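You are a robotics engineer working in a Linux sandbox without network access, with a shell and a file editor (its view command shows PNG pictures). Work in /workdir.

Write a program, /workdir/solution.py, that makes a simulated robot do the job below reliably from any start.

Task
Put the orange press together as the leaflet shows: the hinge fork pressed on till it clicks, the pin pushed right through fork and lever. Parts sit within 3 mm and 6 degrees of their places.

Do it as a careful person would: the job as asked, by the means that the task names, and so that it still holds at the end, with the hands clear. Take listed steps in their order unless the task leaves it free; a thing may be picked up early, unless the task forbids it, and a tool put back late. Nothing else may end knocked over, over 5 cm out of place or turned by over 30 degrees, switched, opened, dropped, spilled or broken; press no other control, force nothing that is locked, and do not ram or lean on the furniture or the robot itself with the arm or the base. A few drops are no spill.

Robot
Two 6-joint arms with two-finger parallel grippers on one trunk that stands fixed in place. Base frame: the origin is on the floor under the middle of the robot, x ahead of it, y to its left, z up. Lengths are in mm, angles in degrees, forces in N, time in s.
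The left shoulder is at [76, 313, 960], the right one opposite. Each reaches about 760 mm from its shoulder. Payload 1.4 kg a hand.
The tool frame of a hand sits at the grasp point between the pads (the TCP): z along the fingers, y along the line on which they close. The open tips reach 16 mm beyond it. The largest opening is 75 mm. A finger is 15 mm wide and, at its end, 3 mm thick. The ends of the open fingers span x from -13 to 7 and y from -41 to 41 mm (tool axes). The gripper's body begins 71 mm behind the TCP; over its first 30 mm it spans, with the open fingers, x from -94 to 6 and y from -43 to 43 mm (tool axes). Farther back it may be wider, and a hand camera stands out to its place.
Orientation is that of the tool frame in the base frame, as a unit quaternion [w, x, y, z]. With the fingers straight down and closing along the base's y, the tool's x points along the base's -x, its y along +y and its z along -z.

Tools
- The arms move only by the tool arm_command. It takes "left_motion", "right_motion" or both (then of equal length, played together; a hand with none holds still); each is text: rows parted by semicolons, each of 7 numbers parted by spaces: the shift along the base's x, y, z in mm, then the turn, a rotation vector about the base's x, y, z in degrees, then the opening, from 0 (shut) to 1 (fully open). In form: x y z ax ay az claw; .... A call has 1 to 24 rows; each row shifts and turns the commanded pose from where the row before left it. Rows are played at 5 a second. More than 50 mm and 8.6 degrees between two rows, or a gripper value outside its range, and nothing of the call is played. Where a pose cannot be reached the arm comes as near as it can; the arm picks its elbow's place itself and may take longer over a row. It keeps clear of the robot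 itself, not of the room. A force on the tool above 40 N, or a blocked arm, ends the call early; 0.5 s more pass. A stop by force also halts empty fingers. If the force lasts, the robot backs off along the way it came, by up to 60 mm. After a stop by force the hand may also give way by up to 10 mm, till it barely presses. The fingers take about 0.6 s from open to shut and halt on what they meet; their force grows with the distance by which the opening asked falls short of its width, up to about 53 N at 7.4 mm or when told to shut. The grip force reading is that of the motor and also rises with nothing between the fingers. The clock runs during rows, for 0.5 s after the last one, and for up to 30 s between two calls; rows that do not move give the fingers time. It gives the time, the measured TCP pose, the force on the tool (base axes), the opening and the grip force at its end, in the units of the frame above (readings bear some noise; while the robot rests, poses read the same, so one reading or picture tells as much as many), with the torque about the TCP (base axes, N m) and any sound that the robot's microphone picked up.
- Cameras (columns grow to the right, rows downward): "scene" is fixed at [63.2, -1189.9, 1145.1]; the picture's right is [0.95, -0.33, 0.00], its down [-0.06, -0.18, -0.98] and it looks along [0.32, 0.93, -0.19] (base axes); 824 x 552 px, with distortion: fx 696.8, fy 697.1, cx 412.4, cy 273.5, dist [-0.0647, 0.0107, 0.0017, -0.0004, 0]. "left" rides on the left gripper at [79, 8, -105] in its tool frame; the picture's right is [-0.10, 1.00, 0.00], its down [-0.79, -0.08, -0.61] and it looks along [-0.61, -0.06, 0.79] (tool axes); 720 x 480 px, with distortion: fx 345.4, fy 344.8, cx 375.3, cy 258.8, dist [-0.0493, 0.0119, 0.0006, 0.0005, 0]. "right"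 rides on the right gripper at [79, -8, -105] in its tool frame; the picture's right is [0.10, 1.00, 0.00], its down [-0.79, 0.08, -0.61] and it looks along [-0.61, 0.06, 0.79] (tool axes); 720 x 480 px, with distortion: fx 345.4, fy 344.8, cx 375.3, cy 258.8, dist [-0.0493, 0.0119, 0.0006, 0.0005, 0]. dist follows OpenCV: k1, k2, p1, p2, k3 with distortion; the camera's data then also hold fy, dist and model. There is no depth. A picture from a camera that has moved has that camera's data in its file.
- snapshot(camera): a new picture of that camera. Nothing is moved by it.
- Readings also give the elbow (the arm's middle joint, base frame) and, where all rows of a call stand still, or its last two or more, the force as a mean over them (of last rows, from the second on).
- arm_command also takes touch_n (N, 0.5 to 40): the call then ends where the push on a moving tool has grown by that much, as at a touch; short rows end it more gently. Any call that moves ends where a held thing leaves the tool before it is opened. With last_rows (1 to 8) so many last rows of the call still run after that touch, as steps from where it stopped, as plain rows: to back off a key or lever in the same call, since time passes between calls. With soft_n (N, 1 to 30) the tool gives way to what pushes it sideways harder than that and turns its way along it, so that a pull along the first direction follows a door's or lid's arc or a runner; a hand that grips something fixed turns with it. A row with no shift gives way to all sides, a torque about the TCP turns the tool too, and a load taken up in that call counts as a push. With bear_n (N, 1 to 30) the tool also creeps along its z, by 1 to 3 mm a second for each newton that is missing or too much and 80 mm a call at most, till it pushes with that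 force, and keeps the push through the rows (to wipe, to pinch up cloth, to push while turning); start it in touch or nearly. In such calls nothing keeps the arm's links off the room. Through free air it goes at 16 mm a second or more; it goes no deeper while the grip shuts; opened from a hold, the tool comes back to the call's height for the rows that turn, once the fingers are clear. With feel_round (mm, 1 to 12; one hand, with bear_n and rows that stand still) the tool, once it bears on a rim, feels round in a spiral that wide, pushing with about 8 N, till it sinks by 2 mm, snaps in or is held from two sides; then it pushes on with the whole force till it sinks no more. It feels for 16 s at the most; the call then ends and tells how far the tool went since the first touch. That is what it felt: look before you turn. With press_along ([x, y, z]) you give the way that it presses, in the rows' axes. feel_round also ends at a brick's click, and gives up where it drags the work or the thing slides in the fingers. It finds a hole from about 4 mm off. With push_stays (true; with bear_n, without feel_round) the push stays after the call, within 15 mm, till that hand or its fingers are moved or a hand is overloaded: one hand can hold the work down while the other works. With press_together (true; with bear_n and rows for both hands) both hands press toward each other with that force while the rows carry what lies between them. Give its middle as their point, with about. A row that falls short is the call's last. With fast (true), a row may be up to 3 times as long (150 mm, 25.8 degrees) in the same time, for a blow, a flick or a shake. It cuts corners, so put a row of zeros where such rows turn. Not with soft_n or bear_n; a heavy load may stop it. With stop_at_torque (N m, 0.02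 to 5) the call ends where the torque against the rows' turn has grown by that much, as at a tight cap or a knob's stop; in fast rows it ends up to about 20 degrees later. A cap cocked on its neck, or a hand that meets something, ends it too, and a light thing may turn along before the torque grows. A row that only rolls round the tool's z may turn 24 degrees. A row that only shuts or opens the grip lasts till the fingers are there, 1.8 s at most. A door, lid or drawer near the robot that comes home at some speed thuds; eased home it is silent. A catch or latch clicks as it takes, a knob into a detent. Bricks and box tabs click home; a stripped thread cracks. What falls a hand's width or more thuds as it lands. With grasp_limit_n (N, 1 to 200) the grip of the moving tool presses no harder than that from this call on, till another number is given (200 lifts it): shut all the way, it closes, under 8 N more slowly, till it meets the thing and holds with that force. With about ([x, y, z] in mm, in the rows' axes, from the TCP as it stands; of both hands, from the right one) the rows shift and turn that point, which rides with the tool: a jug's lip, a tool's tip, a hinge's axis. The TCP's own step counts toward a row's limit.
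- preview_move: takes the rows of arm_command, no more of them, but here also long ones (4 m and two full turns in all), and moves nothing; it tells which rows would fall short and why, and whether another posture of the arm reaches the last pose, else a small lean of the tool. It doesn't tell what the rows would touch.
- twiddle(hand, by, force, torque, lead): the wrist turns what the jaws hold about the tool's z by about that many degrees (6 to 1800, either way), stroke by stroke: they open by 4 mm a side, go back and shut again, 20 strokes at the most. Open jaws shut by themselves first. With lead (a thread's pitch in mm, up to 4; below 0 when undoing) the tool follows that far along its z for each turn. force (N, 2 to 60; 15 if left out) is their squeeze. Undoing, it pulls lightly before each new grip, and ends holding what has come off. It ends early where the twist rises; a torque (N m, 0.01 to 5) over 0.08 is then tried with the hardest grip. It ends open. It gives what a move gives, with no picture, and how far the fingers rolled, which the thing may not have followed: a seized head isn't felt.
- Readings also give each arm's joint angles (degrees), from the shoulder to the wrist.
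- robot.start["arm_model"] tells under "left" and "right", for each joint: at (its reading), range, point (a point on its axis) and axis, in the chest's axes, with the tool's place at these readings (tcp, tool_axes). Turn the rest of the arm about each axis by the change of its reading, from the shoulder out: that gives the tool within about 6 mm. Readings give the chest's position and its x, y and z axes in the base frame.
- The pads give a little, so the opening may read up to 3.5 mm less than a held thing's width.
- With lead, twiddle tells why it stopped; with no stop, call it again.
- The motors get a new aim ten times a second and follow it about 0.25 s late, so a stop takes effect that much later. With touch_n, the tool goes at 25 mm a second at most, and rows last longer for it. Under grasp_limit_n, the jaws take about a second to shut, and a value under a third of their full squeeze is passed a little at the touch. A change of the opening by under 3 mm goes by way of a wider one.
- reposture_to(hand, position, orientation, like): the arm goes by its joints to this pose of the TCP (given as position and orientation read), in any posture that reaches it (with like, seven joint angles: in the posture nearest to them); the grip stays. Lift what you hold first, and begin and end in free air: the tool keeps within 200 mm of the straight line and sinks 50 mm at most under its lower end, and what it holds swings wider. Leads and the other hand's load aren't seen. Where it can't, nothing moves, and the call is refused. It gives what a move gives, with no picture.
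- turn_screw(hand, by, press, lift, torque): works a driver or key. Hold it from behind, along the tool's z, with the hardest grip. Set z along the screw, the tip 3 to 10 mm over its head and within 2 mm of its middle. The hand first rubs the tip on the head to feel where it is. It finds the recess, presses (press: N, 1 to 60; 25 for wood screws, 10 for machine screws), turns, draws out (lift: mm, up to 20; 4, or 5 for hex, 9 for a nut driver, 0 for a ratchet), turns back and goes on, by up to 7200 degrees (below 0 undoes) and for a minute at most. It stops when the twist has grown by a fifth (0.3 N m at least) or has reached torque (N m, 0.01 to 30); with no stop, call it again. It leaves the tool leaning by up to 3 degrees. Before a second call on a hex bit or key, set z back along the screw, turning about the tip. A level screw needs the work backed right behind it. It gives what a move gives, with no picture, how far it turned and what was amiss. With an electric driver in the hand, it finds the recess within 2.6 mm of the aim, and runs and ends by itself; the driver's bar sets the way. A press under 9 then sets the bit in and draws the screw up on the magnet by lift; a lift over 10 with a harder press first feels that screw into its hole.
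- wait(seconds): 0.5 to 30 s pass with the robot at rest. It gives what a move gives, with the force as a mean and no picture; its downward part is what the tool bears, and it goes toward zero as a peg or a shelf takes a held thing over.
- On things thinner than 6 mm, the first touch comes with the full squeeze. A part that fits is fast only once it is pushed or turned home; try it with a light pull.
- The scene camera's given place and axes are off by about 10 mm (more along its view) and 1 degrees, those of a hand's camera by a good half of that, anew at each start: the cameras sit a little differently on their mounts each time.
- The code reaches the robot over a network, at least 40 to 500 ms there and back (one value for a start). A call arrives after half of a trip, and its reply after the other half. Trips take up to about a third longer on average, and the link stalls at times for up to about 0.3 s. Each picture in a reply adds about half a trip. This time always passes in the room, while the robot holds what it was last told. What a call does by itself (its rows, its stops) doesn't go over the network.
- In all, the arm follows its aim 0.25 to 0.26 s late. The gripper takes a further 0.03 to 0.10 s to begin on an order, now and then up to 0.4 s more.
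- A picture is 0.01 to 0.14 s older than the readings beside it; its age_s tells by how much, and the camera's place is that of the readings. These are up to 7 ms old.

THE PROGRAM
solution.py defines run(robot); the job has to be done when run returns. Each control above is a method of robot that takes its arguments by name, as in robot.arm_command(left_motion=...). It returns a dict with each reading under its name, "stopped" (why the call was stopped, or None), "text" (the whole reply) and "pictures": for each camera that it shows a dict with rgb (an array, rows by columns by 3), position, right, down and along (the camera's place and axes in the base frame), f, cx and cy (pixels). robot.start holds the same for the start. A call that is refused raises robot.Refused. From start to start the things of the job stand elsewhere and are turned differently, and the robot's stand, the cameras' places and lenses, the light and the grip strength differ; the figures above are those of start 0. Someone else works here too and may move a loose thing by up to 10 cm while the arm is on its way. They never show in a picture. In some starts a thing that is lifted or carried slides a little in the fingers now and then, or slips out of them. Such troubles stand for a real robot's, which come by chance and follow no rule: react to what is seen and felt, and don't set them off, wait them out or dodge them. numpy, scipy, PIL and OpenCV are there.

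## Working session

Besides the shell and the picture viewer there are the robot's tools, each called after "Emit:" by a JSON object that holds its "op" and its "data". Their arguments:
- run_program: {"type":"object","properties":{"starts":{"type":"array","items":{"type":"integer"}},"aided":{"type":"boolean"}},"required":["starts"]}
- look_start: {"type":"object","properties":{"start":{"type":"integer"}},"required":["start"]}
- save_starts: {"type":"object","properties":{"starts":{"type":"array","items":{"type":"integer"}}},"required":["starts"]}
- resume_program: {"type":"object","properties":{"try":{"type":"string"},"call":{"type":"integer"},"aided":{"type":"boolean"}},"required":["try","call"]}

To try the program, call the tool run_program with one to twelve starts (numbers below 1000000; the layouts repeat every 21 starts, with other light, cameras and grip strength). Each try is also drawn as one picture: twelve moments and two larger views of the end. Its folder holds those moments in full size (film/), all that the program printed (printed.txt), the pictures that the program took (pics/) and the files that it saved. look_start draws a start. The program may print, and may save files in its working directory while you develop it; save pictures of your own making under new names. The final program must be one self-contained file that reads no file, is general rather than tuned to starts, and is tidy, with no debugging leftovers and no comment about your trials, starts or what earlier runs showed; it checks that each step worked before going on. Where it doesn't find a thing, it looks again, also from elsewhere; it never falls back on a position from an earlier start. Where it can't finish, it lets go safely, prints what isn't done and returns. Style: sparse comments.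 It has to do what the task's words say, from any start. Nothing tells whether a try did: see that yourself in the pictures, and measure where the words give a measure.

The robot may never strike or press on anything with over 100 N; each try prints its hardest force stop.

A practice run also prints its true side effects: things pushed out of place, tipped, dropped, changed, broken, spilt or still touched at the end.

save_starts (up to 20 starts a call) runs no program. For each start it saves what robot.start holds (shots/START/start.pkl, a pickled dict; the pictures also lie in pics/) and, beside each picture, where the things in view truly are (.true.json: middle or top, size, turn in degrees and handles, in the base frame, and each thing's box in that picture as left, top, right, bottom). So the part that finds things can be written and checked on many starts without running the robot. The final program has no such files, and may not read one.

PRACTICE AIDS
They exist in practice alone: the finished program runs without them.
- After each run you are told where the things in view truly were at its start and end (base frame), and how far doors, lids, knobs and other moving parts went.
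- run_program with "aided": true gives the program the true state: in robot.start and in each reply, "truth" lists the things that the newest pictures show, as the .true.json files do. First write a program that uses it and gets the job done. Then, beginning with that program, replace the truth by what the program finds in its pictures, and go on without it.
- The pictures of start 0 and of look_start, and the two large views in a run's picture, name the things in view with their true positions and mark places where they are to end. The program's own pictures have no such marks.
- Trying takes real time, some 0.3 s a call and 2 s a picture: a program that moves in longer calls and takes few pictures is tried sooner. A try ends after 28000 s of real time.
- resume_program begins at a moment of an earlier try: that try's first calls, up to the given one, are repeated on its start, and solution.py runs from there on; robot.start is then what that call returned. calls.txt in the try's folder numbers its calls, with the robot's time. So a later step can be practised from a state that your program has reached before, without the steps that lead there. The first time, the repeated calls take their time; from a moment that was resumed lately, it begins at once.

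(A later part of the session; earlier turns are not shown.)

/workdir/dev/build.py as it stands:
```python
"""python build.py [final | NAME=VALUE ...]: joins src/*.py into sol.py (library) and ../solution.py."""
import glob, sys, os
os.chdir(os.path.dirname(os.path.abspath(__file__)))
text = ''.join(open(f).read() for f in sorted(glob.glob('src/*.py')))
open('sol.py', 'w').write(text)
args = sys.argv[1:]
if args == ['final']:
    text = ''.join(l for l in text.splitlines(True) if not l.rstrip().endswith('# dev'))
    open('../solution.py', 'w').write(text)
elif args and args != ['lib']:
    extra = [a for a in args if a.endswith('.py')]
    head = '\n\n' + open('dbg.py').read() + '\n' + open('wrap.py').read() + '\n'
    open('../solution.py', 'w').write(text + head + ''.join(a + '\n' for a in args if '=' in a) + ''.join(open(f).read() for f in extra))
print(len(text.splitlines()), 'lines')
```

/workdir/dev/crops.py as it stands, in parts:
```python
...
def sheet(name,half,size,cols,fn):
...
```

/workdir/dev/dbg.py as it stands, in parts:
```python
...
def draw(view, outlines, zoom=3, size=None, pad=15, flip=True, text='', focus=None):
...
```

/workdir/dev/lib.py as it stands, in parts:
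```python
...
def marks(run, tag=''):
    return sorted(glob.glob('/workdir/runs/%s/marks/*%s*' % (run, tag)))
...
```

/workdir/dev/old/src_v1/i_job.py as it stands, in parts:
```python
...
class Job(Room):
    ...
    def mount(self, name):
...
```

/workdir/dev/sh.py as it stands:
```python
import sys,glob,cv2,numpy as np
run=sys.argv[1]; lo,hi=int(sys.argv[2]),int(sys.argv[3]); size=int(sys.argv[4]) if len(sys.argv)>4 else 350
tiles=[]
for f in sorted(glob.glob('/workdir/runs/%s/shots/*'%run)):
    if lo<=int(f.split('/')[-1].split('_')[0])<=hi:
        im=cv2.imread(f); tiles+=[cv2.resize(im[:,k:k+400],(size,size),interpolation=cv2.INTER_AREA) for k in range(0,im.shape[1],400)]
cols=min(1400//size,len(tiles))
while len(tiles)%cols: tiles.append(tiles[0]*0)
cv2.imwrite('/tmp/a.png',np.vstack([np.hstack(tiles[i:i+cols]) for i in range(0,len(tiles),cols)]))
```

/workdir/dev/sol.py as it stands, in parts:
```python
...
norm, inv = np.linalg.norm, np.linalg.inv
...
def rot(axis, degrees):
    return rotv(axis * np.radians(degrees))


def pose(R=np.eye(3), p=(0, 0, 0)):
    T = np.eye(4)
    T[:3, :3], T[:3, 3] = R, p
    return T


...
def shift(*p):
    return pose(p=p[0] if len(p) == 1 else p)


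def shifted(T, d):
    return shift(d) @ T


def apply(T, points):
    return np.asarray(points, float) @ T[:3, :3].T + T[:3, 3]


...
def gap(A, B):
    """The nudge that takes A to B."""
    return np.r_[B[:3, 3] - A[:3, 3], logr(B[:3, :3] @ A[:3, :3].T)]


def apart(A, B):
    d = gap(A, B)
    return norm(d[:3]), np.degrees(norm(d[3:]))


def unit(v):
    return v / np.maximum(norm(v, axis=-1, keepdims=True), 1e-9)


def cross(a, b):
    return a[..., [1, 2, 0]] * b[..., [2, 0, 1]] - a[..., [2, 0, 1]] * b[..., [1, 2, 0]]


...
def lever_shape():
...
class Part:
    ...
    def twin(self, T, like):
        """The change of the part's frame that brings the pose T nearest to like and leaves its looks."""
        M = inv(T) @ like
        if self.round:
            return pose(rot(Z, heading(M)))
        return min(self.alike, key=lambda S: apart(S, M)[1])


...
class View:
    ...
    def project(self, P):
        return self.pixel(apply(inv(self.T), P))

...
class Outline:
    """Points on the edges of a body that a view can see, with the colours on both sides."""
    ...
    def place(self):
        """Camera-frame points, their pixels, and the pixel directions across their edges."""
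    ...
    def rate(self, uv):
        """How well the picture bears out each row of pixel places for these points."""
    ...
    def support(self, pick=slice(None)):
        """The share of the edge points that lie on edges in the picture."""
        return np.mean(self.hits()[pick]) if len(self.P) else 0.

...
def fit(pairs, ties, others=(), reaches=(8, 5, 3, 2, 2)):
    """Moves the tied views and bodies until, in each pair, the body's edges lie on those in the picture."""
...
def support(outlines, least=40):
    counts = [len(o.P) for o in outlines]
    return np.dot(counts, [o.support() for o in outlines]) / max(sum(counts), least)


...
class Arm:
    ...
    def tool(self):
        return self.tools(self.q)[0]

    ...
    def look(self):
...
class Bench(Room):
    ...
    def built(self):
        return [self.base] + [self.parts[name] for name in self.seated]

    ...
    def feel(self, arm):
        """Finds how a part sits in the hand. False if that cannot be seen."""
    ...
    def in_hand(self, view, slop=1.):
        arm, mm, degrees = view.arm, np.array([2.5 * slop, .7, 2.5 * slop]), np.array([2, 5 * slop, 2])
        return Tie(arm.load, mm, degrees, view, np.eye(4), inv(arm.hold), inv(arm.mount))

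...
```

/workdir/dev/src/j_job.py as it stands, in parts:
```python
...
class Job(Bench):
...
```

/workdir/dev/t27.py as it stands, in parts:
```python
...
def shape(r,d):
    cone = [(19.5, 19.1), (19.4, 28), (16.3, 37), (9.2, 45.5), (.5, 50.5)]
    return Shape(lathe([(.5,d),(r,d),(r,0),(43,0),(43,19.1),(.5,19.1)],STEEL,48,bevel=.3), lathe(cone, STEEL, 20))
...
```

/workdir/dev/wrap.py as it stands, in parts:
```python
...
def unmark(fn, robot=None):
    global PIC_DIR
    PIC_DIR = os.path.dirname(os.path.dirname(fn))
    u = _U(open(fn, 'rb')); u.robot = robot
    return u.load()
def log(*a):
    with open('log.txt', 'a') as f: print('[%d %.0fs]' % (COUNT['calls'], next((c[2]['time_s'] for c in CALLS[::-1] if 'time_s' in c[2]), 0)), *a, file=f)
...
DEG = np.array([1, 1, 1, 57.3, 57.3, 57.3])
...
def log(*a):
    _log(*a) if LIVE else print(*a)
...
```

```bash
cd /workdir/runs; awk '/leg fork/{p=1} /inspect/{p=0} p' 030_start80/log.txt | cut -c1-140 | head -70; cd ../dev; python sh.py 030_start80 232 340 280
```

```text
[220 478s] leg fork right hops 1 cost 2.4 grasp [ 3.  -2.1 26.7] [-1. -0. -0.] [ 0.   0.5 -0.9] 0.0 0.0 None
[224 493s] respot fork 0.62 [-4.4 -1.3 -1.3 -0.2  0.9 -1.1]
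[224 493s] respot fork 0.89 [ -4.3  -1.4  -1.6   1.3  -0.6 179.2]
[225 496s] seat? fork -128.8 [-257.5  149.4    0. ] 121.7
[225 496s] leg fork right hops 1 cost 2.7 grasp [ 2.3  0.  32.4] [0. 1. 0.] [-0.3  0.  -0.9] 0.0 0.0 None
[228 503s] respot fork 0.85 [ 0.4  0.5  1.5 -0.4 -0.4  0.1]
[228 503s] respot fork 0.60 [   2.     1.5    1.7   -2.    -0.3 -180. ]
[228 503s] take miss [ 17.8   0.3 -51.8  -0.2  -0.1   0. ]
[233 510s] respot fork 0.87 [ 0.  -0.3 -0.1 -0.1  0.3  0.3]
[233 510s] respot fork 0.57 [   0.8    0.2    0.1   -0.4    0.  -179.7]
[233 510s] take miss [-0.6  0.5  0.7 -0.2 -0.3  0.4]
[234 513s] gripped 29.6 59.4
[236 515s] feel 0.37 [ 0.8  0.8  2.9  2.4 -0.9  1.5]
[236 515s] feel 0.55 [ 0.3  0.9 10.5  1.6 -8.6  1.1]
[236 515s] feel 0.41 [  5.3   1.1   2.9   2.4 -16.3   1. ]
[236 515s] feel 0.41 [  8.9   1.2  -0.9   2.6 -24.4   0.8]
[240 527s] feel 0.62 [ 0.1 -0.1 -0.3 -0.1 -0.2  0.4]
[244 536s] measure 0.99/45 0.00/0 0.79/14 0.94/191 0.51/68 0.60/223 0.56/25 0.00/0 0.86/39 0.95/139 0.77/172 0.39/134 [-0.  -0.   1.6] [-1.3
[244 536s] skid [ 0.5 -0.3  0. ] [ 0.8 -0.5  0. ]
[261 570s] measure 0.99/45 0.00/0 0.79/14 0.94/183 0.52/73 0.59/222 0.27/11 0.00/0 0.79/38 0.95/137 0.78/169 0.42/121 [ 0.8 -0.5  1.6] [-0.3
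[261 570s] poised 1.4 4.1 [-1.9  0.7  0. ] 2.4
[270 586s] measure 0.99/43 0.00/0 0.86/10 0.96/194 0.57/71 0.58/220 0.23/13 0.00/0 0.83/36 0.96/136 0.77/172 0.42/129 [-0.5  0.5 -1. ] [ 0.1
[270 586s] poised 0.7 4.6 [-0.6  0.8  0. ] 0.3
[271 590s] touch 4.0 [1.1 1.6 0. ] [-0.7 -1.4  6.1]
[272 592s] rub 0 3.6 [0.3 1.5 0. ] [-0.9 -0.5  4.6]
[273 596s] rub 0.8 2.8 [-0.3  1.1  0. ] [-0.9  0.3  4.7]
[274 600s] rub 1.5 2.2 [-1.   0.4  0. ] [-0.3  1.3  4.3]
[275 604s] rub 2.2 1.2 [-0.9 -0.2  0. ] [-3.8 -0.4  3.5]
[276 608s] rub 3 -0.1 [ 0.  -0.2  0. ] [-0.4  0.2  4.3]
[278 608s] measure 0.95/44 0.00/0 0.72/11 0.42/196 0.42/75 0.56/207 0.25/10 0.00/0 0.67/36 0.94/137 0.76/171 0.46/123 [-0.3 -0.5  1.4] [-0.4
[278 608s] entered 3 1.5 [-0.2  1.   0. ] 0.7 [-0.4  0.2  4.3]
[278 608s] skid [ 0.5 -0.3  0. ] [ 0.1 -1.4  0. ]
[295 641s] measure 0.99/41 0.00/0 0.83/8 0.95/201 0.53/72 0.53/226 0.20/10 0.00/0 0.80/36 0.95/136 0.76/171 0.43/129 [-0.4  1.2 -1.4] [ 0.4 
[296 641s] feel 0.50 [ 0.3 -0.  -0.5  0.4 -1.4 -0. ]
[296 641s] feel 0.51 [ 0.4 -0.  -0.6  0.3 -1.4 -0. ]
[296 641s] feel 0.59 [  0.6  -0.    0.7   0.7 -13.   -0.3]
[296 641s] feel 0.58 [  0.6  -0.    0.8   0.7 -13.   -0.4]
[299 646s] measure 0.99/40 0.00/0 0.82/9 0.95/200 0.52/72 0.54/199 0.25/10 0.00/0 0.81/35 0.95/136 0.75/170 0.35/123 [-0.3  0.2  0.1] [ 0.2 
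[299 646s] poised 1.1 2.6 [-6.5  0.9  0. ] 13.8
[306 658s] measure 0.99/44 0.00/0 0.00/0 0.98/225 0.64/64 0.45/228 0.20/10 0.00/0 0.80/36 0.95/136 0.75/169 0.43/127 [ 0.1 -0.2 -0.6] [-0.4 
[307 658s] feel 0.54 [ 0.4  0.  -2.3 -0.4  2.9  0.9]
[307 658s] feel 0.55 [ 1.6  0.1 -2.9 -0.2 16.6  0.9]
[307 658s] feel 0.57 [ 1.6  0.2 -4.7  0.5  2.8  0.1]
[307 658s] feel 0.54 [ 1.8  0.1 -4.  -0.1  7.   0.8]
[310 663s] measure 0.99/40 0.00/0 0.00/0 0.98/225 0.63/64 0.55/225 0.39/20 0.00/0 0.75/35 0.95/136 0.74/170 0.31/112 [ 0.1 -0.   0. ] [-0.3 
[310 663s] poised 0.5 7.2 [-1.5  1.   0. ] 3.4
[327 696s] measure 0.99/43 0.00/0 0.00/0 0.97/228 0.58/65 0.48/207 0.20/14 0.00/0 0.73/35 0.94/136 0.74/172 0.30/119 [ 0.8 -0.4  1.1] [-0.5 
[328 696s] feel 0.49 [-0.5  0.1  0.6  0.2  0.  -0.5]
[328 696s] feel 0.49 [-0.5 -0.   0.6  0.5 -0.1 -0.5]
[328 696s] feel 0.47 [-0.7  0.1  1.1 -0.1  4.  -0.6]
[328 696s] feel 0.53 [ 1.4 -0.4  1.  -0.4 14.8 -0. ]
[331 700s] measure 0.99/43 0.00/0 0.00/0 0.97/216 0.60/66 0.47/216 0.21/14 0.00/0 0.71/35 0.95/136 0.74/172 0.35/118 [ 0.5 -0.2 -0.1] [-0.  
[331 700s] poised 1.4 6.2 [10.3 -0.2  0. ] 16.2
[332 705s] touch 5.8 [11.5  0.2  0. ] [ 1.7 -0.3  6. ]
[333 707s] rub 0 5.4 [11.2  0.1  0. ] [1.2 0.7 5.4]
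[335 707s] measure 0.99/41 0.00/0 0.00/0 0.98/211 0.60/65 0.51/230 0.17/13 0.00/0 0.71/35 0.95/138 0.75/170 0.36/121 [ 1.  -0.5  0.8] [-0.1 
[336 707s] feel 0.52 [ 0.1 -0.1 -0.1  1.  -0.5 -0.4]
[336 707s] feel 0.53 [-0.3 -0.1  0.4  0.9 -0.  -0.3]
[336 707s] feel 0.51 [ 0.1 -0.2 -0.   0.9 -0.1 -0.2]
[336 707s] feel 0.48 [ -1.3   0.2  -0.4   1.3 -10.6  -0.4]
[339 711s] measure 0.99/42 0.00/0 0.00/0 0.98/213 0.63/65 0.48/212 0.22/13 0.00/0 0.68/36 0.94/137 0.74/169 0.36/123 [-0.2 -0.1  0. ] [ 0.  
[339 711s] entered 0 5.8 [10.  -0.3  0. ] 16.0 [1.  0.7 5.1]
[339 711s] skid [ 0.4 -0.2  0. ] [1.2 0.5 0. ]
[356 745s] measure 1.00/42 0.00/0 0.81/10 0.94/190 0.50/80 0.41/215 0.16/11 0.00/0 0.70/38 0.94/139 0.75/172 0.32/134 [-0.5  1.8 -1. ] [ 1. 
[357 745s] feel 0.43 [-0.3 -0.   1.5  0.3 -1.8 -0. ]
[357 745s] feel 0.55 [ -1.2  -0.2   1.6   0.9 -10.1   0.7]
[357 745s] feel 0.47 [-1.6  0.1  3.  -0.1 -1.8  0.4]
[357 745s] feel 0.47 [  2.5  -0.1  -0.5   0.6 -14.4   0.2]
[360 749s] measure 1.00/43 0.00/0 0.81/11 0.94/197 0.50/74 0.51/201 0.21/10 0.00/0 0.70/38 0.95/137 0.76/171 0.37/125 [-0.   0.2 -0.1] [ 0.2
[360 749s] poised 2.4 1.1 [-4.7  1.   0. ] 13.2
```

View /tmp/a.png

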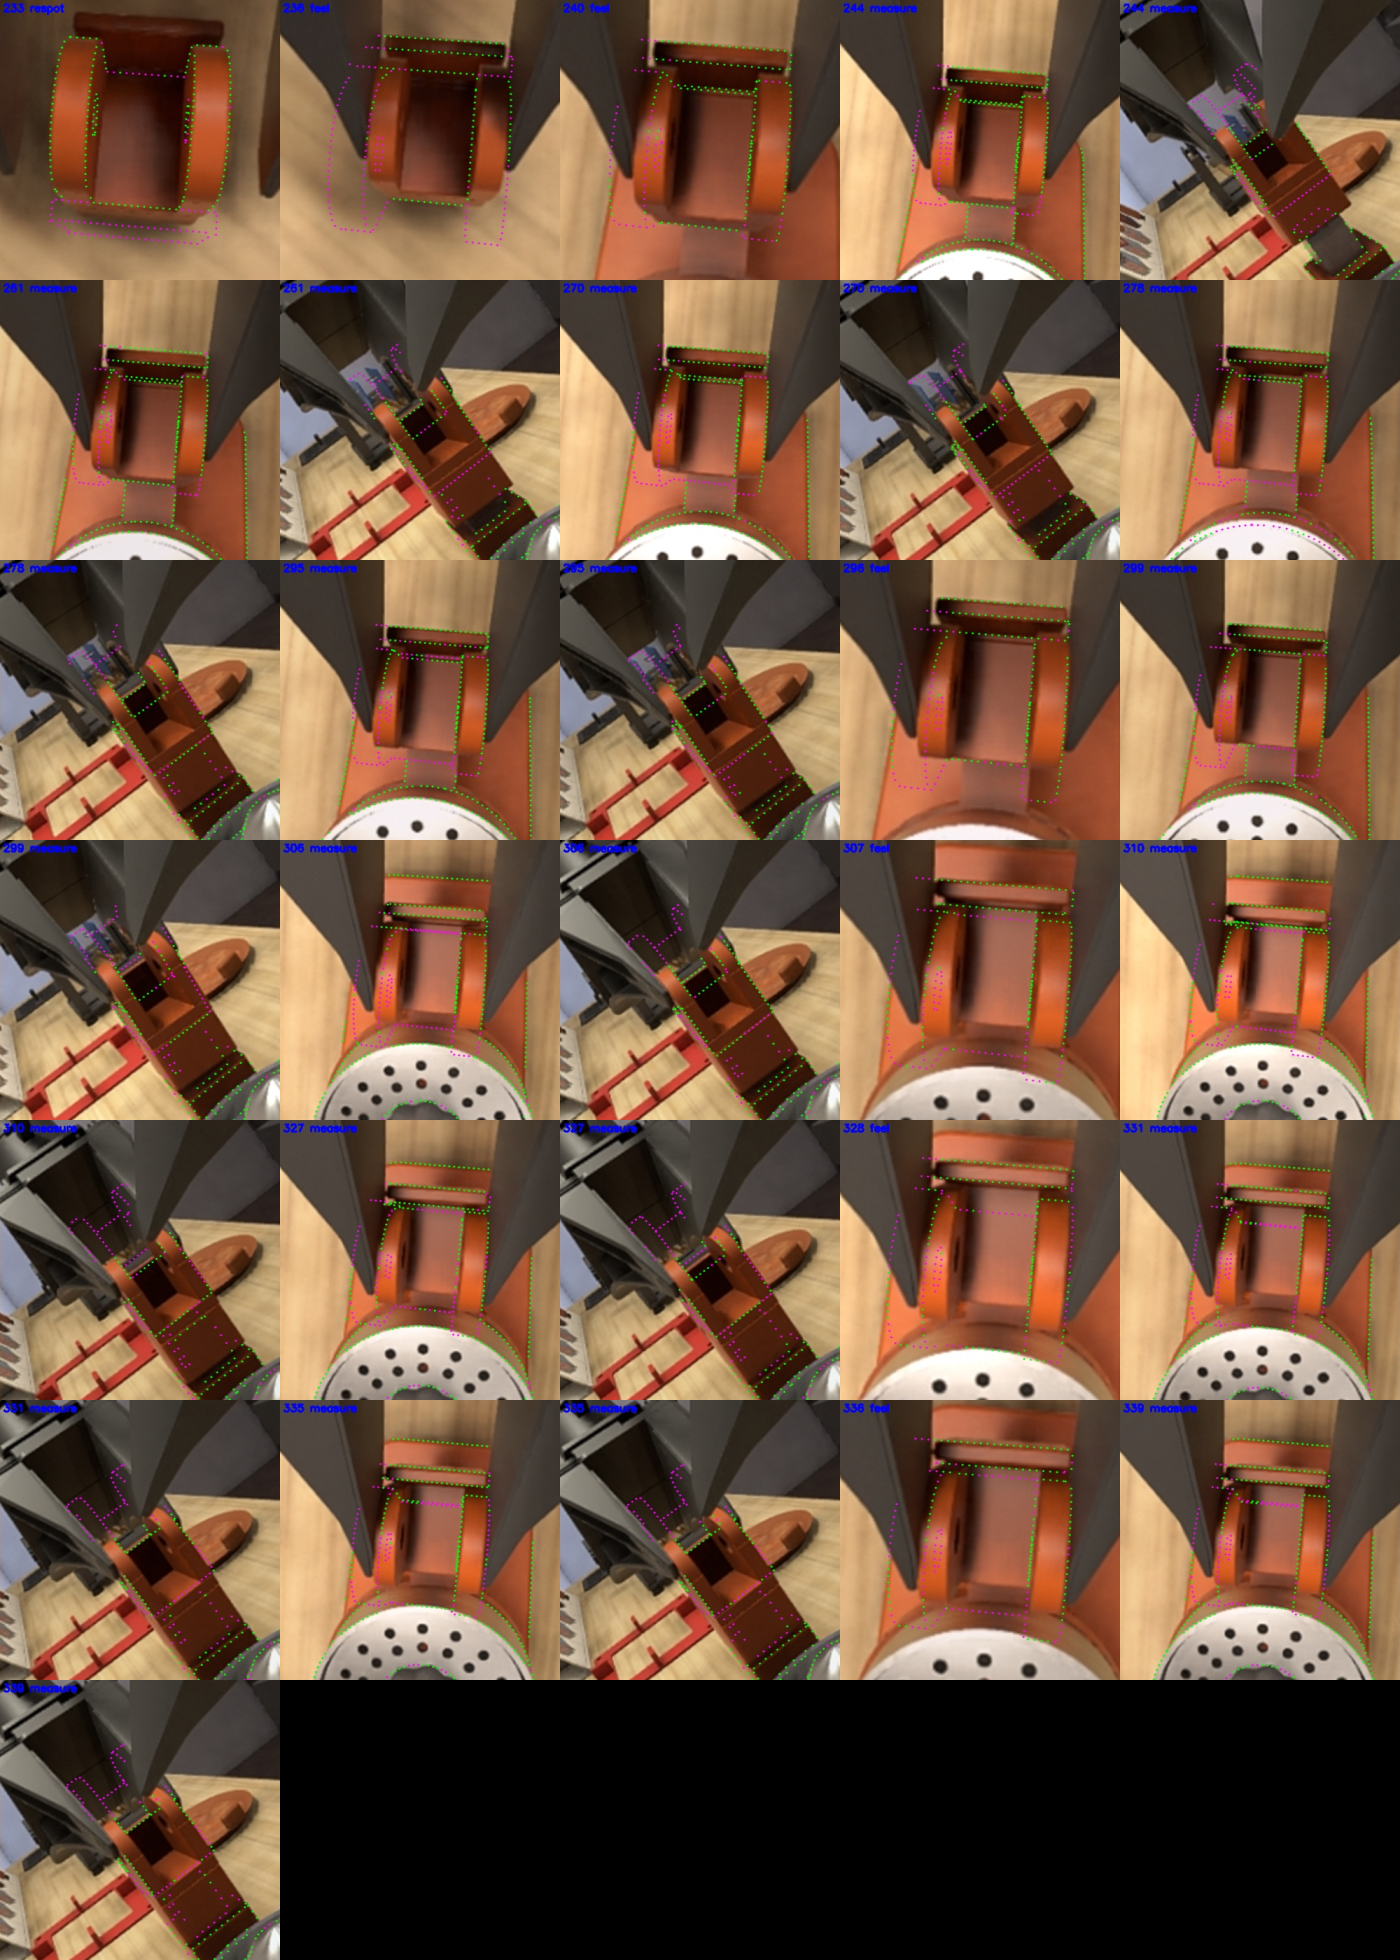

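```bash
cd /workdir/dev; cat lib.py; grep -n "def feel" -A26 src/i_parts.py | cut -c1-200; cat > tlat.py <<'E'
exec(open('/workdir/dev/lib.py').read())
mid=lever_shape().middle
print('middle',mid)
for d in sorted(glob.glob('/workdir/runs/028_*')+glob.glob('/workdir/runs/030_*')):
    F=pickle.load(open(d+'/fits.pkl','rb')); out=[]
    L=open(d+'/log.txt').read()
    for c,tag,os_ in F:
        lev=[o for o in os_ if o['name']=='lever']; base=[o for o in os_ if o['name']=='base']
        if lev and base and tag in('measure','inspect'):
            M=inv(base[0]['T'])@lev[0]['T']
            if abs(M[2,3]-124.2)<3: out.append('%s%.1f'%('I' if tag=='inspect' else '',apply(M,mid)[1]))
    g=[l for l in L.splitlines() if 'leg lever' in l][-1]
    print(d[-12:], g.split('grasp')[1][:42], ' '.join(out[:5]+['..']+out[-4:]))
E
python tlat.py
```

```text
import os
_d = os.path.dirname(os.path.abspath(__file__)) if '__file__' in globals() else '/workdir/dev'
for _f in ('sol.py', 'dbg.py', 'wrap.py'):
    exec(compile(open('/workdir/dev/' + _f).read(), '/workdir/dev/' + _f, 'exec'))
def marks(run, tag=''):
    return sorted(glob.glob('/workdir/runs/%s/marks/*%s*' % (run, tag)))
def overlay(v, bodies, scale=2/3, others=()):
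    im = np.ascontiguousarray(v.rgb[..., ::-1]).copy()
    for b in bodies:
        o = Outline(v, b, [*bodies, *others])
        if len(o.P):
            for p in o.place()[1]: cv2.circle(im, tuple(np.rint(p * 16).astype(int)), 16, (255, 0, 0), -1, cv2.LINE_AA, 4)
    return cv2.resize(im[::-1, ::-1], None, fx=scale, fy=scale, interpolation=cv2.INTER_AREA)
281:    def feel(self, arm):
282-        """Finds how a part sits in the hand. False if that cannot be seen."""
283-        view, body, others, best = arm.look(), arm.load, self.built(), (.4, None)
284-        if len(Outline(view, body, others).P) < 15:
285-            return True
286-        for turns in ([0], np.arange(-60, 61, 5)):
287-            trials = []
288-            for turn in turns:
289-                body.T = arm.tool @ pose(rot(Y, turn), 6 * Z) @ shift(-6 * Z) @ arm.hold
290-                pixels, rating = slide([Outline(view, body, others, step=5, most=120)], 10 if len(turns) == 1 else 30)
291-                depth = apply(inv(view.T), arm.tool[:3, 3])[2]
292-                trials.append((rating, shifted(body.T, view.T[:3, :2] @ (pixels / view.f * depth))))
293-            for _, body.T in sorted(trials, key=lambda t: -t[0])[:3]:
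294-                outlines, _ = fit([(view, body)], [self.in_hand(view, 1 if len(turns) == 1 else 4)], others, (9, 6, 4, 3, 2, 2))
295-                best = max(best, (support(outlines), body.T), key=lambda t: t[0])
296-                log('feel %.2f' % support(outlines), gap(np.eye(4), inv(arm.tool) @ body.T @ inv(arm.hold)) * DEG); shot('feel', outlines)  # dev
297-            if best[0] > .6:
298-                break
299-        if best[1] is not None:
300-            arm.hold = inv(arm.tool) @ best[1]
301-        body.T = arm.tool @ arm.hold
302-        if best[0] < .6:
303-            arm.play([])
304-        return best[1] is not None
305-
306-    def in_hand(self, view, slop=1.):
307-        arm, mm, degrees = view.arm, np.array([2.5 * slop, .7, 2.5 * slop]), np.array([2, 5 * slop, 2])
middle [-90.2   0.   35.3]
028_start203  [-140.4    1.8   63.1] [ 0.  -1.   0.3] [ 1.4 1.0 I0.9 0.9 1.1 .. 1.0 1.4 1.3 I1.1
/028_start59  [-61.7   0.   61. ] [ 0. -1.  0.] [ 0.1   0.2 0.3 -1.3 I-1.1 -1.1 .. -1.6 -1.6 -1.6 I-1.3
/028_start60  [-53.    0.   57.8] [ 0. -1.  0.] [-0.9   1.3 I1.3 1.2 1.0 0.9 .. 0.9 0.9 0.7 I1.0
/028_start61  [-142.2   -5.    61.3] [0.  0.7 0.7] [ 0. 0.7 0.2 I0.1 -0.1 -0.1 .. -0.2 -0.1 -0.0 I-0.2
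/028_start62  [-145.6   -2.8   61.4] [0.  0.9 0.5] [ 0. -1.9 -2.3 -1.4 -0.7 -0.2 .. -0.3 -0.2 -0.3 I-0.3
/028_start63  [-140.5   -5.    61.3] [-0.  -0.7 -0.7] [ 0.1 -0.1 -0.3 I-0.4 -0.6 .. -0.6 -0.5 -0.5 I-0.9
/028_start64  [-55.    0.   59.8] [ 0. -1.  0.] [-0.7   1.5 1.4 I1.4 1.4 1.3 .. 1.0 1.0 0.9 I0.9
/028_start65  [-53.    0.   57.8] [ 0. -1.  0.] [-0.9   1.1 0.9 I1.1 0.6 0.5 .. 0.4 0.3 0.3 I0.8
/028_start66  [-56.2   0.   60.5] [ 0. -1.  0.] [-0.5   -0.2 -0.0 0.2 I-0.1 -0.1 .. -0.1 -0.1 -0.2 I-0.3
/028_start68  [-53.    0.   57.8] [ 0. -1.  0.] [-0.9   0.3 -0.1 I-0.3 -0.2 -0.3 .. -0.5 -0.5 -0.3 I0.3
/030_start74  [-140.6   -6.1   59.8] [-0.  -0.5 -0.9] [ -5.4 -3.0 -3.5 I-3.3 -3.7 .. -4.0 -4.1 -4.2 I-3.7
/030_start75  [-140.5   -3.5   62.4] [-0.  -0.9 -0.5] [ 1.6 2.0 I1.8 1.5 1.4 .. 1.3 1.2 1.1 I1.2
/030_start80  [-61.7   0.   61. ] [ 0. -1.  0.] [ 0.1   0.9 0.3 I-0.7 -1.0 -1.8 .. -2.0 -2.2 -2.5 I-2.0
/030_start81  [-142.4   -6.1   59.9] [-0.  -0.5 -0.9] [ -2.8 -0.5 -0.3 I-0.1 -0.3 .. -1.1 -1.1 -1.0 I-1.0
/030_start82  [-142.2   -5.    61.3] [0.  0.7 0.7] [ 0. -0.3 -0.4 -0.3 I-0.5 -0.3 .. -0.2 -0.4 -0.6 I-0.2
/030_start83  [-145.6   -2.8   61.4] [0.  0.9 0.5] [ 0. -1.7 -0.6 -0.0 I0.0 0.1 .. -0.0 0.0 -0.1 I-0.2
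/030_start84  [-140.5   -5.    61.3] [-0.  -0.7 -0.7] [ -1.0 -0.8 I-0.8 -0.9 -0.7 .. -0.6 -0.9 -1.1 I-0.8
/030_start85  [-63.7   0.   60.2] [0. 1. 0.] [ 0.6  0.  0.7 0.9 1.8 1.9 I1.9 .. 1.5 1.4 1.4 I1.5
/030_start86  [-142.3   -3.5   62.4] [-0.  -0.9 -0.5] [ -0.5 -1.3 I-0.9 -1.0 -1.1 .. -1.5 -1.5 -1.5 I-1.2
/030_start87  [-55.6   0.   60.2] [0. 1. 0.] [-0.4  0.  0.0 -0.3 I-0.6 -0.5 -0.5 .. -0.5 -0.5 -0.6 I-0.6
/030_start89  [-53.    0.   57.8] [ 0. -1.  0.] [-0.9   0.7 0.7 I0.5 0.6 0.7 .. 1.1 1.2 1.0 I1.0
/030_start90  [-142.4   -4.9   61.3] [-0.  -0.7 -0.7] [ -2.0 -1.6 -2.5 I-2.7 -2.8 .. -2.9 -2.9 -2.9 I-2.7
```

```bash
cd /workdir/dev; cp -r src old/src_v9; cat ed.py; cat > tfeel.py <<'E'
"""Perturbs the hold in hover marks and checks how often feel() finds it again."""
exec(open('/workdir/dev/lib.py').read())
log = lambda *a: None
def feel_new(self, arm):
    view, body, others, best = arm.look(), arm.load, self.built(), (.4, None)
    if len(Outline(view, body, others).P) < 15:
        return True
    for turns, reach in (([0], 3), (np.arange(-60, 61, 5), 21)):
        d, trials = np.arange(-reach, reach + 1, 1.5), []
        slips = np.stack(np.meshgrid(d, 0, d), -1).reshape(-1, 3) @ arm.tool[:3, :3].T
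        for turn in turns:
            body.T = arm.tool @ pose(rot(Y, turn), 6 * Z) @ shift(-6 * Z) @ arm.hold
            outline = Outline(view, body, others, step=5, most=120)
            rating = outline.rate(view.project(apply(body.T, outline.P) + slips[:, None])) / max(len(outline.P), 30)
            rating *= 1 - norm(slips, axis=1) / 150
            trials.append((rating.max(), shifted(body.T, slips[rating.argmax()])))
        for _, body.T in sorted(trials, key=lambda t: -t[0])[:TOP]:
            outlines, _ = fit([(view, body)], [self.in_hand(view, 1 if len(turns) == 1 else 4)], others, (9, 6, 4, 3, 2, 2))
            best = max(best, (support(outlines) - PEN * (len(turns) > 1), body.T), key=lambda t: t[0])
        if best[0] > GOOD:
            break
    if best[1] is not None:
        arm.hold = inv(arm.tool) @ best[1]
    body.T = arm.tool @ arm.hold
    arm.score = best[0]
    return best[1] is not None
TOP, GOOD, PEN = 4, .72, .03
if __name__ == '__main__':
    rng = np.random.default_rng(1); res = {}
    for run in sys.argv[1:]:
        for f in marks(run, 'hover'):
            job = unmark(f); name = f.split('_')[-2]
            arm = next(a for a in job.arms if a.load is not None)
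            if apart(arm.view.T, arm.tool @ arm.mount)[0] > 3: continue
            arm.look = lambda: arm.view; arm.play = lambda *a: None
            true = arm.hold.copy(); part = job.kit[name]
            for k in range(4):
                a = rng.uniform(0, 2 * np.pi); r = rng.uniform(3, 14) * (k > 0); turn = rng.normal() * 10 * (k > 1)
                wrong = pose(rot(Y, turn), r * np.array([np.cos(a), 0, np.sin(a)])) @ true
                for tag, fn in (('old', Job.feel), ('new', feel_new)):
                    arm.hold = wrong.copy(); arm.load.T = arm.tool @ arm.hold; t = time.process_time()
                    ok = fn(job, arm); H = arm.hold @ part.twin(arm.hold, true)
                    err = norm(apply(H, part.mouth) - apply(true, part.mouth))
                    res.setdefault((name, k > 0, tag), []).append((ok and err < 3.5, ok and err >= 3.5, time.process_time() - t, getattr(arm, 'score', 0)))
    for key in sorted(res):
        r = np.array(res[key], float); print(key, 'n', len(r), 'good', int(r[:, 0].sum()), 'wrong', int(r[:, 1].sum()), 'cpu %.2f' % r[:, 2].mean(), np.sort(r[:, 3])[[0, len(r) // 4, len(r) // 2]].round(2).tolist() if key[2] == 'new' else '')
E
python build.py lib; grep -n "mark('hover" src/j_job.py; time python tfeel.py $(ls ../runs | grep -E "^030")
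```

```text
def _p(f): return '/workdir/dev/src/'+f+('' if f.endswith('.py') else '.py')
def sub(f,a,b,n=1):
    s=open(_p(f)).read(); assert s.count(a)==n,(f,a,s.count(a)); open(_p(f),'w').write(s.replace(a,b))
def cut(f,a,b,new):
    """Replaces from a up to (not including) b; b None = the end."""
    s=open(_p(f)).read(); assert s.count(a)==1,(f,a,s.count(a)); i=s.index(a); j=len(s) if b is None else s.index(b,i+1)
    open(_p(f),'w').write(s[:i]+new+s[j:])
2246 lines
169:        mark('hover_' + name, (self, leg, arms))  # devTraceback (most recent call last):
  File "/workdir/dev/tfeel.py", line 33, in <module>
    arm = next(a for a in job.arms if a.load is not None)
                          ^^^^^^^^
AttributeError: 'tuple' object has no attribute 'arms'

real	0m0.457s
user	0m0.551s
sys	0m0.058s
```

```bash
cd /workdir/dev; sed -i 's/job = unmark(f); name/job = unmark(f)[0]; name/' tfeel.py; time python tfeel.py $(ls ../runs | grep -E "^030")
```

```text
('fork', False, 'new') n 12 good 12 wrong 0 cpu 0.18 [0.61, 0.73, 0.8]
('fork', False, 'old') n 12 good 12 wrong 0 cpu 0.16 
('fork', True, 'new') n 36 good 36 wrong 0 cpu 0.39 [0.58, 0.7, 0.77]
('fork', True, 'old') n 36 good 33 wrong 3 cpu 0.33 
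('funnel', False, 'new') n 12 good 12 wrong 0 cpu 0.13 [0.81, 0.83, 0.89]
('funnel', False, 'old') n 12 good 12 wrong 0 cpu 0.22 
('funnel', True, 'new') n 36 good 36 wrong 0 cpu 0.84 [0.78, 0.81, 0.86]
('funnel', True, 'old') n 36 good 32 wrong 4 cpu 0.66 
('lever', False, 'new') n 12 good 12 wrong 0 cpu 0.26 [0.69, 0.73, 0.76]
('lever', False, 'old') n 12 good 12 wrong 0 cpu 0.16 
('lever', True, 'new') n 36 good 36 wrong 0 cpu 0.49 [0.66, 0.71, 0.74]
('lever', True, 'old') n 36 good 29 wrong 7 cpu 0.46 
('pin', False, 'new') n 12 good 11 wrong 1 cpu 0.16 [0.68, 0.72, 0.81]
('pin', False, 'old') n 12 good 12 wrong 0 cpu 0.11 
('pin', True, 'new') n 36 good 25 wrong 11 cpu 0.25 [0.64, 0.68, 0.77]
('pin', True, 'old') n 36 good 18 wrong 18 cpu 0.16 
('ring', False, 'new') n 12 good 12 wrong 0 cpu 0.07 [0.78, 0.89, 0.91]
('ring', False, 'old') n 12 good 12 wrong 0 cpu 0.16 
('ring', True, 'new') n 36 good 35 wrong 1 cpu 0.49 [0.76, 0.84, 0.88]
('ring', True, 'old') n 36 good 34 wrong 2 cpu 0.41 
('sleeve', False, 'new') n 12 good 12 wrong 0 cpu 0.02 [0.79, 0.85, 0.86]
('sleeve', False, 'old') n 12 good 12 wrong 0 cpu 0.07 
('sleeve', True, 'new') n 36 good 34 wrong 2 cpu 0.25 [0.73, 0.81, 0.84]
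('sleeve', True, 'old') n 36 good 29 wrong 7 cpu 0.20 
('strainer', False, 'new') n 12 good 12 wrong 0 cpu 0.09 [0.8, 0.82, 0.85]
('strainer', False, 'old') n 12 good 12 wrong 0 cpu 0.18 
('strainer', True, 'new') n 36 good 36 wrong 0 cpu 0.71 [0.78, 0.81, 0.83]
('strainer', True, 'old') n 36 good 18 wrong 18 cpu 0.54 
real	2m44.791s
user	4m9.917s
sys	0m0.808s
```

```bash
cd /workdir/dev; cat > tf2.py <<'E'
src=open('/workdir/dev/tfeel.py').read().split("if __name__")[0]; exec(src)
job,leg,arms=unmark(marks('030_start80','hover_fork')[0]); arm=arms[0]; view=arm.view; body=arm.load; others=job.built()
print(inv(leg.grasp.T), arm.hold)
res=[]; hold=inv(leg.grasp.T)
for turn in range(-40,41,10):
  for dx in range(-24,25,8):
    for dz in range(-24,33,8):
        arm.hold=pose(rot(Y,turn),(dx,0,dz))@hold; body.T=arm.tool@arm.hold
        o,_=fit([(view,body)],[job.in_hand(view,4)],others,(9,6,4,3,2,2))
        res.append((support(o),gap(hold,inv(arm.tool)@body.T)*DEG,draw(view,o,size=350,text='%.2f'%support(o))))
res.sort(key=lambda r:-r[0])
for r in res[:12]: print('%.2f'%r[0],r[1])
sheet([r[2] for r in res[:4]],4)
E
time python tf2.py
```

```text
[[-0.9 -0.   0.3 -8.9]
 [ 0.   1.   0.   0. ]
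 [-0.3 -0.  -0.9 31.3]
 [ 0.   0.   0.   1. ]] [[ -0.9  -0.    0.5 -12.3]
 [ -0.    1.    0.   -0.3]
 [ -0.5   0.   -0.9  39.2]
 [  0.    0.    0.    1. ]]
0.84 [-8.5 -0.4 22.5  0.3  0.1  0. ]
0.84 [-8.6 -0.3 22.5  0.2  0.1 -0.1]
0.84 [-8.5 -0.4 22.4  0.2  0.  -0. ]
0.80 [-13.5   0.1  21.5  -0.1  -7.1  -0.4]
0.79 [-11.3  -0.3  21.8   0.2  -4.1  -0.1]
0.78 [-13.   -0.4  21.3   0.3  -6.5  -0.1]
0.78 [-12.8  -0.   21.2  -0.   -6.5  -0.3]
0.72 [-6.2 -0.5 23.2  0.3  4.   0.1]
0.72 [-12.6   0.4  24.6  -0.2  -2.7  -0.2]
0.71 [-6.3 -0.3 23.2  0.1  3.9 -0.1]
0.70 [-24.1  -0.6  12.5   0.6 -25.3  -0. ]
0.69 [-24.6  -0.5  11.6   0.3 -26.6   0. ]
real	0m17.526s
user	0m27.102s
sys	0m0.373s
```

View /tmp/a.png

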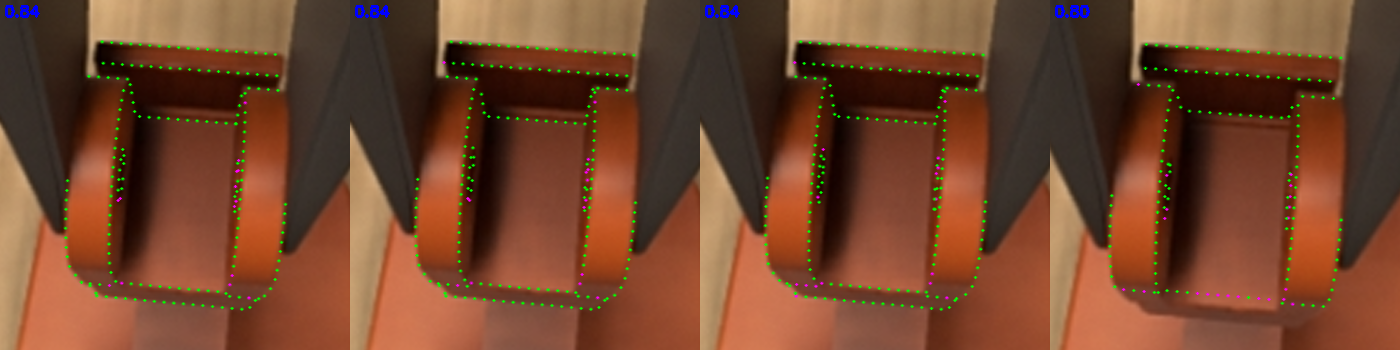

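```bash
cd /workdir/dev; cat > tfeel.py <<'E'
"""Perturbs the hold in hover marks and checks how often feel() finds it again."""
exec(open('/workdir/dev/lib.py').read())
log = lambda *a: None
def feel_new(self, arm):
    view, body, others, best = arm.look(), arm.load, self.built(), (.4, None)
    if len(Outline(view, body, others).P) < 15:
        return True
    sight = unit((apply(arm.hold, body.shape.middle) - arm.mount[:3, 3]) * [1, 0, 1])
    for turns, reach in (([0], 3), (np.arange(-60, 61, 5), 27)):
        slips = np.array([a * sight + b * cross(sight, Y) for a in np.arange(-reach, reach + 1, 3)
                          for b in np.arange(-reach, reach + .1, .75)]) @ arm.tool[:3, :3].T
        trials = []
        for turn in turns:
            body.T = arm.tool @ pose(rot(Y, turn), 6 * Z) @ shift(-6 * Z) @ arm.hold
            outline = Outline(view, body, others, step=5, most=90)
            rating = outline.rate(view.project(apply(body.T, outline.P) + slips[:, None])) / max(len(outline.P), 30)
            rating *= 1 - norm(slips, axis=1) / 200 - abs(turn) / 600
            trials.append((rating.max(), shifted(body.T, slips[rating.argmax()])))
        for _, body.T in sorted(trials, key=lambda t: -t[0])[:TOP]:
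            outlines, _ = fit([(view, body)], [self.in_hand(view, 1 if len(turns) == 1 else 4)], others, (9, 6, 4, 3, 2, 2))
            best = max(best, (support(outlines) - PEN * (len(turns) > 1), body.T), key=lambda t: t[0])
        if best[0] > GOOD:
            break
    if best[1] is not None:
        arm.hold = inv(arm.tool) @ best[1]
    body.T = arm.tool @ arm.hold
    arm.score = best[0]
    return best[1] is not None
TOP, GOOD, PEN = 5, .72, .04
if __name__ == '__main__':
    rng = np.random.default_rng(1); res = {}
    for run in sys.argv[1:]:
        for f in marks(run, 'hover'):
            job = unmark(f)[0]; name = f.split('_')[-2]
            arm = next(a for a in job.arms if a.load is not None)
            if apart(arm.view.T, arm.tool @ arm.mount)[0] > 3: continue
            arm.look = lambda: arm.view; arm.play = lambda *a: None
            true = arm.hold.copy(); part = job.kit[name]
            for k in range(4):
                a = rng.uniform(0, 2 * np.pi); r = rng.uniform(3, 14) * (k > 0); turn = rng.normal() * 10 * (k > 2)
                slip = r * np.array([np.cos(a), 0, np.sin(a)]) if k > 1 else 1.8 * r * arm.tool[2, :3] * [1, 0, 1]
                wrong = pose(rot(Y, turn), slip) @ true
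                for tag, fn in (('old', Job.feel), ('new', feel_new)):
                    arm.hold = wrong.copy(); arm.load.T = arm.tool @ arm.hold; t = time.process_time()
                    ok = fn(job, arm); H = arm.hold @ part.twin(arm.hold, true)
                    err = norm(apply(H, part.mouth) - apply(true, part.mouth))
                    if tag == 'new' and err > 3.5 and (k == 0 or name != 'pin'): print(run, name, k, '%.1f %.2f' % (err, arm.score), gap(true, H) * DEG)
                    res.setdefault((name, min(k, 2), tag), []).append((ok and err < 3.5, ok and err >= 3.5, time.process_time() - t))
    for name in job.kit:
        print(name, ' | '.join('%s%d %d/%d/%d %.1fs' % (tag, k, r[:, 0].sum(), r[:, 1].sum(), len(r), r[:, 2].mean()) for k in range(3) for tag in ('old', 'new') for r in [np.array(res[name, k, tag], float)]))
E
export OMP_NUM_THREADS=1 OPENBLAS_NUM_THREADS=1; (python tfeel.py $(ls ../runs | grep -E "^028") > /tmp/f1.txt 2>&1 &); time python tfeel.py $(ls ../runs | grep -E "^030"); cat /tmp/f1.txt
```

```text
030_start89 pin 0 15.8 0.81 [ 1.  -0.4  7.9  0.2 14.1  0.4]
sleeve old0 12/0/12 0.1s | new0 12/0/12 0.0s | old1 9/2/12 0.3s | new1 12/0/12 0.5s | old2 19/5/24 0.2s | new2 24/0/24 0.3s
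ring old0 12/0/12 0.1s | new0 12/0/12 0.0s | old1 7/4/12 0.4s | new1 12/0/12 0.6s | old2 23/1/24 0.3s | new2 24/0/24 0.4s
funnel old0 12/0/12 0.1s | new0 12/0/12 0.1s | old1 8/1/12 0.3s | new1 12/0/12 0.5s | old2 18/5/24 0.4s | new2 24/0/24 0.6s
strainer old0 12/0/12 0.1s | new0 12/0/12 0.0s | old1 4/8/12 0.3s | new1 12/0/12 0.5s | old2 10/14/24 0.2s | new2 24/0/24 0.4s
fork old0 12/0/12 0.1s | new0 12/0/12 0.2s | old1 6/5/12 0.4s | new1 12/0/12 0.5s | old2 23/1/24 0.2s | new2 24/0/24 0.3s
lever old0 12/0/12 0.1s | new0 12/0/12 0.2s | old1 7/3/12 0.2s | new1 12/0/12 0.3s | old2 16/8/24 0.3s | new2 24/0/24 0.4s
pin old0 12/0/12 0.1s | new0 11/1/12 0.2s | old1 6/2/12 0.2s | new1 10/2/12 0.3s | old2 14/10/24 0.2s | new2 19/5/24 0.4s
028_start61 funnel 0 4.2 0.87 [-0.8  1.  -3.2  0.1 -3.2 -0.1]
028_start61 funnel 1 4.3 0.87 [-0.8  1.  -3.2  0.1 -3.2 -0.1]
028_start61 funnel 2 4.2 0.87 [-0.9  1.  -3.1  0.1 -3.2 -0. ]
028_start61 funnel 3 4.2 0.86 [-0.8  0.9 -3.2  0.1 -3.2 -0.1]
028_start68 sleeve 1 6.7 0.73 [ 4.1  0.3 -5.3 -0.4 13.4  0.1]
sleeve old0 10/0/10 0.1s | new0 10/0/10 0.1s | old1 7/1/10 0.3s | new1 9/1/10 0.6s | old2 16/4/20 0.2s | new2 20/0/20 0.3s
ring old0 10/0/10 0.1s | new0 10/0/10 0.0s | old1 6/3/10 0.3s | new1 10/0/10 0.5s | old2 18/2/20 0.2s | new2 20/0/20 0.3s
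funnel old0 10/0/10 0.1s | new0 9/1/10 0.1s | old1 6/1/10 0.4s | new1 9/1/10 0.5s | old2 13/3/20 0.4s | new2 18/2/20 0.6s
strainer old0 10/0/10 0.1s | new0 10/0/10 0.0s | old1 4/6/10 0.3s | new1 10/0/10 0.5s | old2 8/11/20 0.2s | new2 20/0/20 0.3s
fork old0 10/0/10 0.1s | new0 10/0/10 0.1s | old1 2/6/10 0.4s | new1 10/0/10 0.5s | old2 17/3/20 0.2s | new2 20/0/20 0.4s
lever old0 10/0/10 0.1s | new0 10/0/10 0.1s | old1 7/3/10 0.3s | new1 10/0/10 0.4s | old2 16/4/20 0.3s | new2 20/0/20 0.5s
pin old0 10/0/10 0.1s | new0 10/0/10 0.1s | old1 6/1/10 0.2s | new1 9/1/10 0.3s | old2 10/10/20 0.1s | new2 15/5/20 0.3s
real	3m13.996s
user	3m11.423s
sys	0m0.561s
```

```bash
cd /workdir/dev; cat > tf2.py <<'E'
src=open('/workdir/dev/tfeel.py').read().split("if __name__")[0].replace("            best = max(best","            print('%.2f'%_, '%.2f'%support(outlines), gap(inv(leg.grasp.T),inv(arm.tool)@T0)*DEG, gap(inv(leg.grasp.T),inv(arm.tool)@body.T)*DEG)\n            best = max(best").replace("            outlines, _ = fit","            T0 = body.T; outlines, _c = fit"); exec(src)
job,leg,arms=unmark(marks('030_start80','hover_fork')[0]); arm=arms[0]; view=arm.view; body=arm.load; others=job.built()
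arm.look=lambda: view
feel_new(job,arm); print()
arm.hold=inv(leg.grasp.T); body.T=arm.tool@arm.hold; feel_new(job,arm)
for d in ([-8.5,0,22.5],[-6,0,15],[-3,0,8],[0,0,0]):
    body.T=arm.tool@shift(np.array(d))@inv(leg.grasp.T); o=Outline(view,body,others,step=5,most=90)
    P=apply(arm.tool@shift(-8.5,0,22.5)@inv(leg.grasp.T),o.P)
    print(d,len(o.P),o.rate(view.project(P[None]))/len(o.P), '%.2f'%(o.rate(o.place()[1][None])[0]/len(o.P)))
E
time python tf2.py
```

```text
0.77 0.61 [-3.4 -0.3  8.   1.5 -8.5  1.5] [-3.4 -0.2  8.1  1.4 -8.4  1.5]
0.77 0.62 [-3.4 -0.3  8.   1.5 -8.5  1.5] [-3.5 -0.2  8.2  1.4 -8.4  1.2]
0.69 0.63 [-0.4 -0.3  8.9  1.6 -3.5  1.4] [-3.6 -0.4 10.4  1.8 -6.4  1. ]
0.69 0.57 [ -6.9  -0.3   6.4   1.5 -13.5   1.5] [ -8.2  -0.7   9.2   2.3 -12.8   0.9]
0.67 0.54 [14.9 -0.3  9.7  1.9 21.5  1. ] [14.  -0.1  8.9  1.7 17.2  1.4]
0.67 0.49 [-12.7  -0.3   2.6   1.3 -28.5   1.7] [-11.   -0.1   1.    1.7 -27.8   0.6]

0.47 0.39 [ 0.2  0.   3.7 -0.   0.  -0. ] [ 1.2 -1.5  1.8  2.  -0.9  1.5]
0.78 0.78 [-12.    0.   21.5  -0.   -5.   -0. ] [-12.7  -0.2  20.8   0.1  -6.8  -0.2]
0.77 0.84 [-9.2  0.  22.8 -0.   0.  -0. ] [-8.5 -0.3 22.5  0.2  0.1 -0. ]
0.75 0.77 [-14.7   0.   20.   -0.  -10.   -0. ] [-12.8   0.   21.   -0.1  -6.7  -0.3]
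0.71 0.84 [-6.4 -0.  23.9 -0.   5.  -0. ] [-8.5 -0.4 22.4  0.2  0.  -0. ]
0.70 0.53 [-21.1   0.   15.6  -0.  -20.   -0. ] [-20.3  -0.1  15.6  -0.  -18.5  -0.2]
[-8.5, 0, 22.5] 74 [0.9] 0.87
[-6, 0, 15] 77 [0.9] 0.65
[-3, 0, 8] 80 [0.9] 0.52
[0, 0, 0] 85 [0.9] 0.42
real	0m1.444s
user	0m1.551s
sys	0m0.061s
```

```bash
cd /workdir/dev; python - <<'E'
import glob,re,numpy as np
rows={}
for f in sorted(glob.glob('/workdir/runs/028_*/log.txt')+glob.glob('/workdir/runs/030_*/log.txt')):
    name=None
    for l in open(f):
        m=re.search(r'\] leg (\w+)',l)
        if m: name=m[1]
        if '] measure' in l:
            p=[(float(a),int(b)) for a,b in re.findall(r'(\d\.\d\d)/(\d+)',l)]; nv=l.count('[')-1
            own=[p[(k+1)*len(p)//nv-1] for k in range(nv)]
            s=sum(a*b for a,b in own)/max(sum(b for a,b in own),40)
            rows.setdefault(name,[]).append((s,f[14:25]))
for n,r in rows.items():
    s=np.array([x[0] for x in r]); print(n,len(s),np.percentile(s,[1,5,25,50]).round(2),'<.62:',[(run,sum(1 for x in r if x[1]==run and x[0]<.62)) for run in sorted({x[1] for x in r if x[0]<.62})])
E
```

```text
sleeve 149 [0.72 0.77 0.84 0.87] <.62: []
ring 139 [0.8  0.83 0.88 0.9 ] <.62: []
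funnel 137 [0.6  0.81 0.83 0.85] <.62: [('028_start61', 2)]
strainer 128 [0.69 0.72 0.78 0.83] <.62: []
fork 151 [0.4  0.45 0.71 0.79] <.62: [('028_start64', 1), ('030_start80', 23)]
lever 169 [0.59 0.67 0.73 0.77] <.62: [('028_start20', 1), ('028_start63', 1), ('030_start75', 1)]
pin 151 [0.59 0.66 0.73 0.76] <.62: [('028_start64', 1), ('028_start68', 1), ('030_start80', 1)]
```

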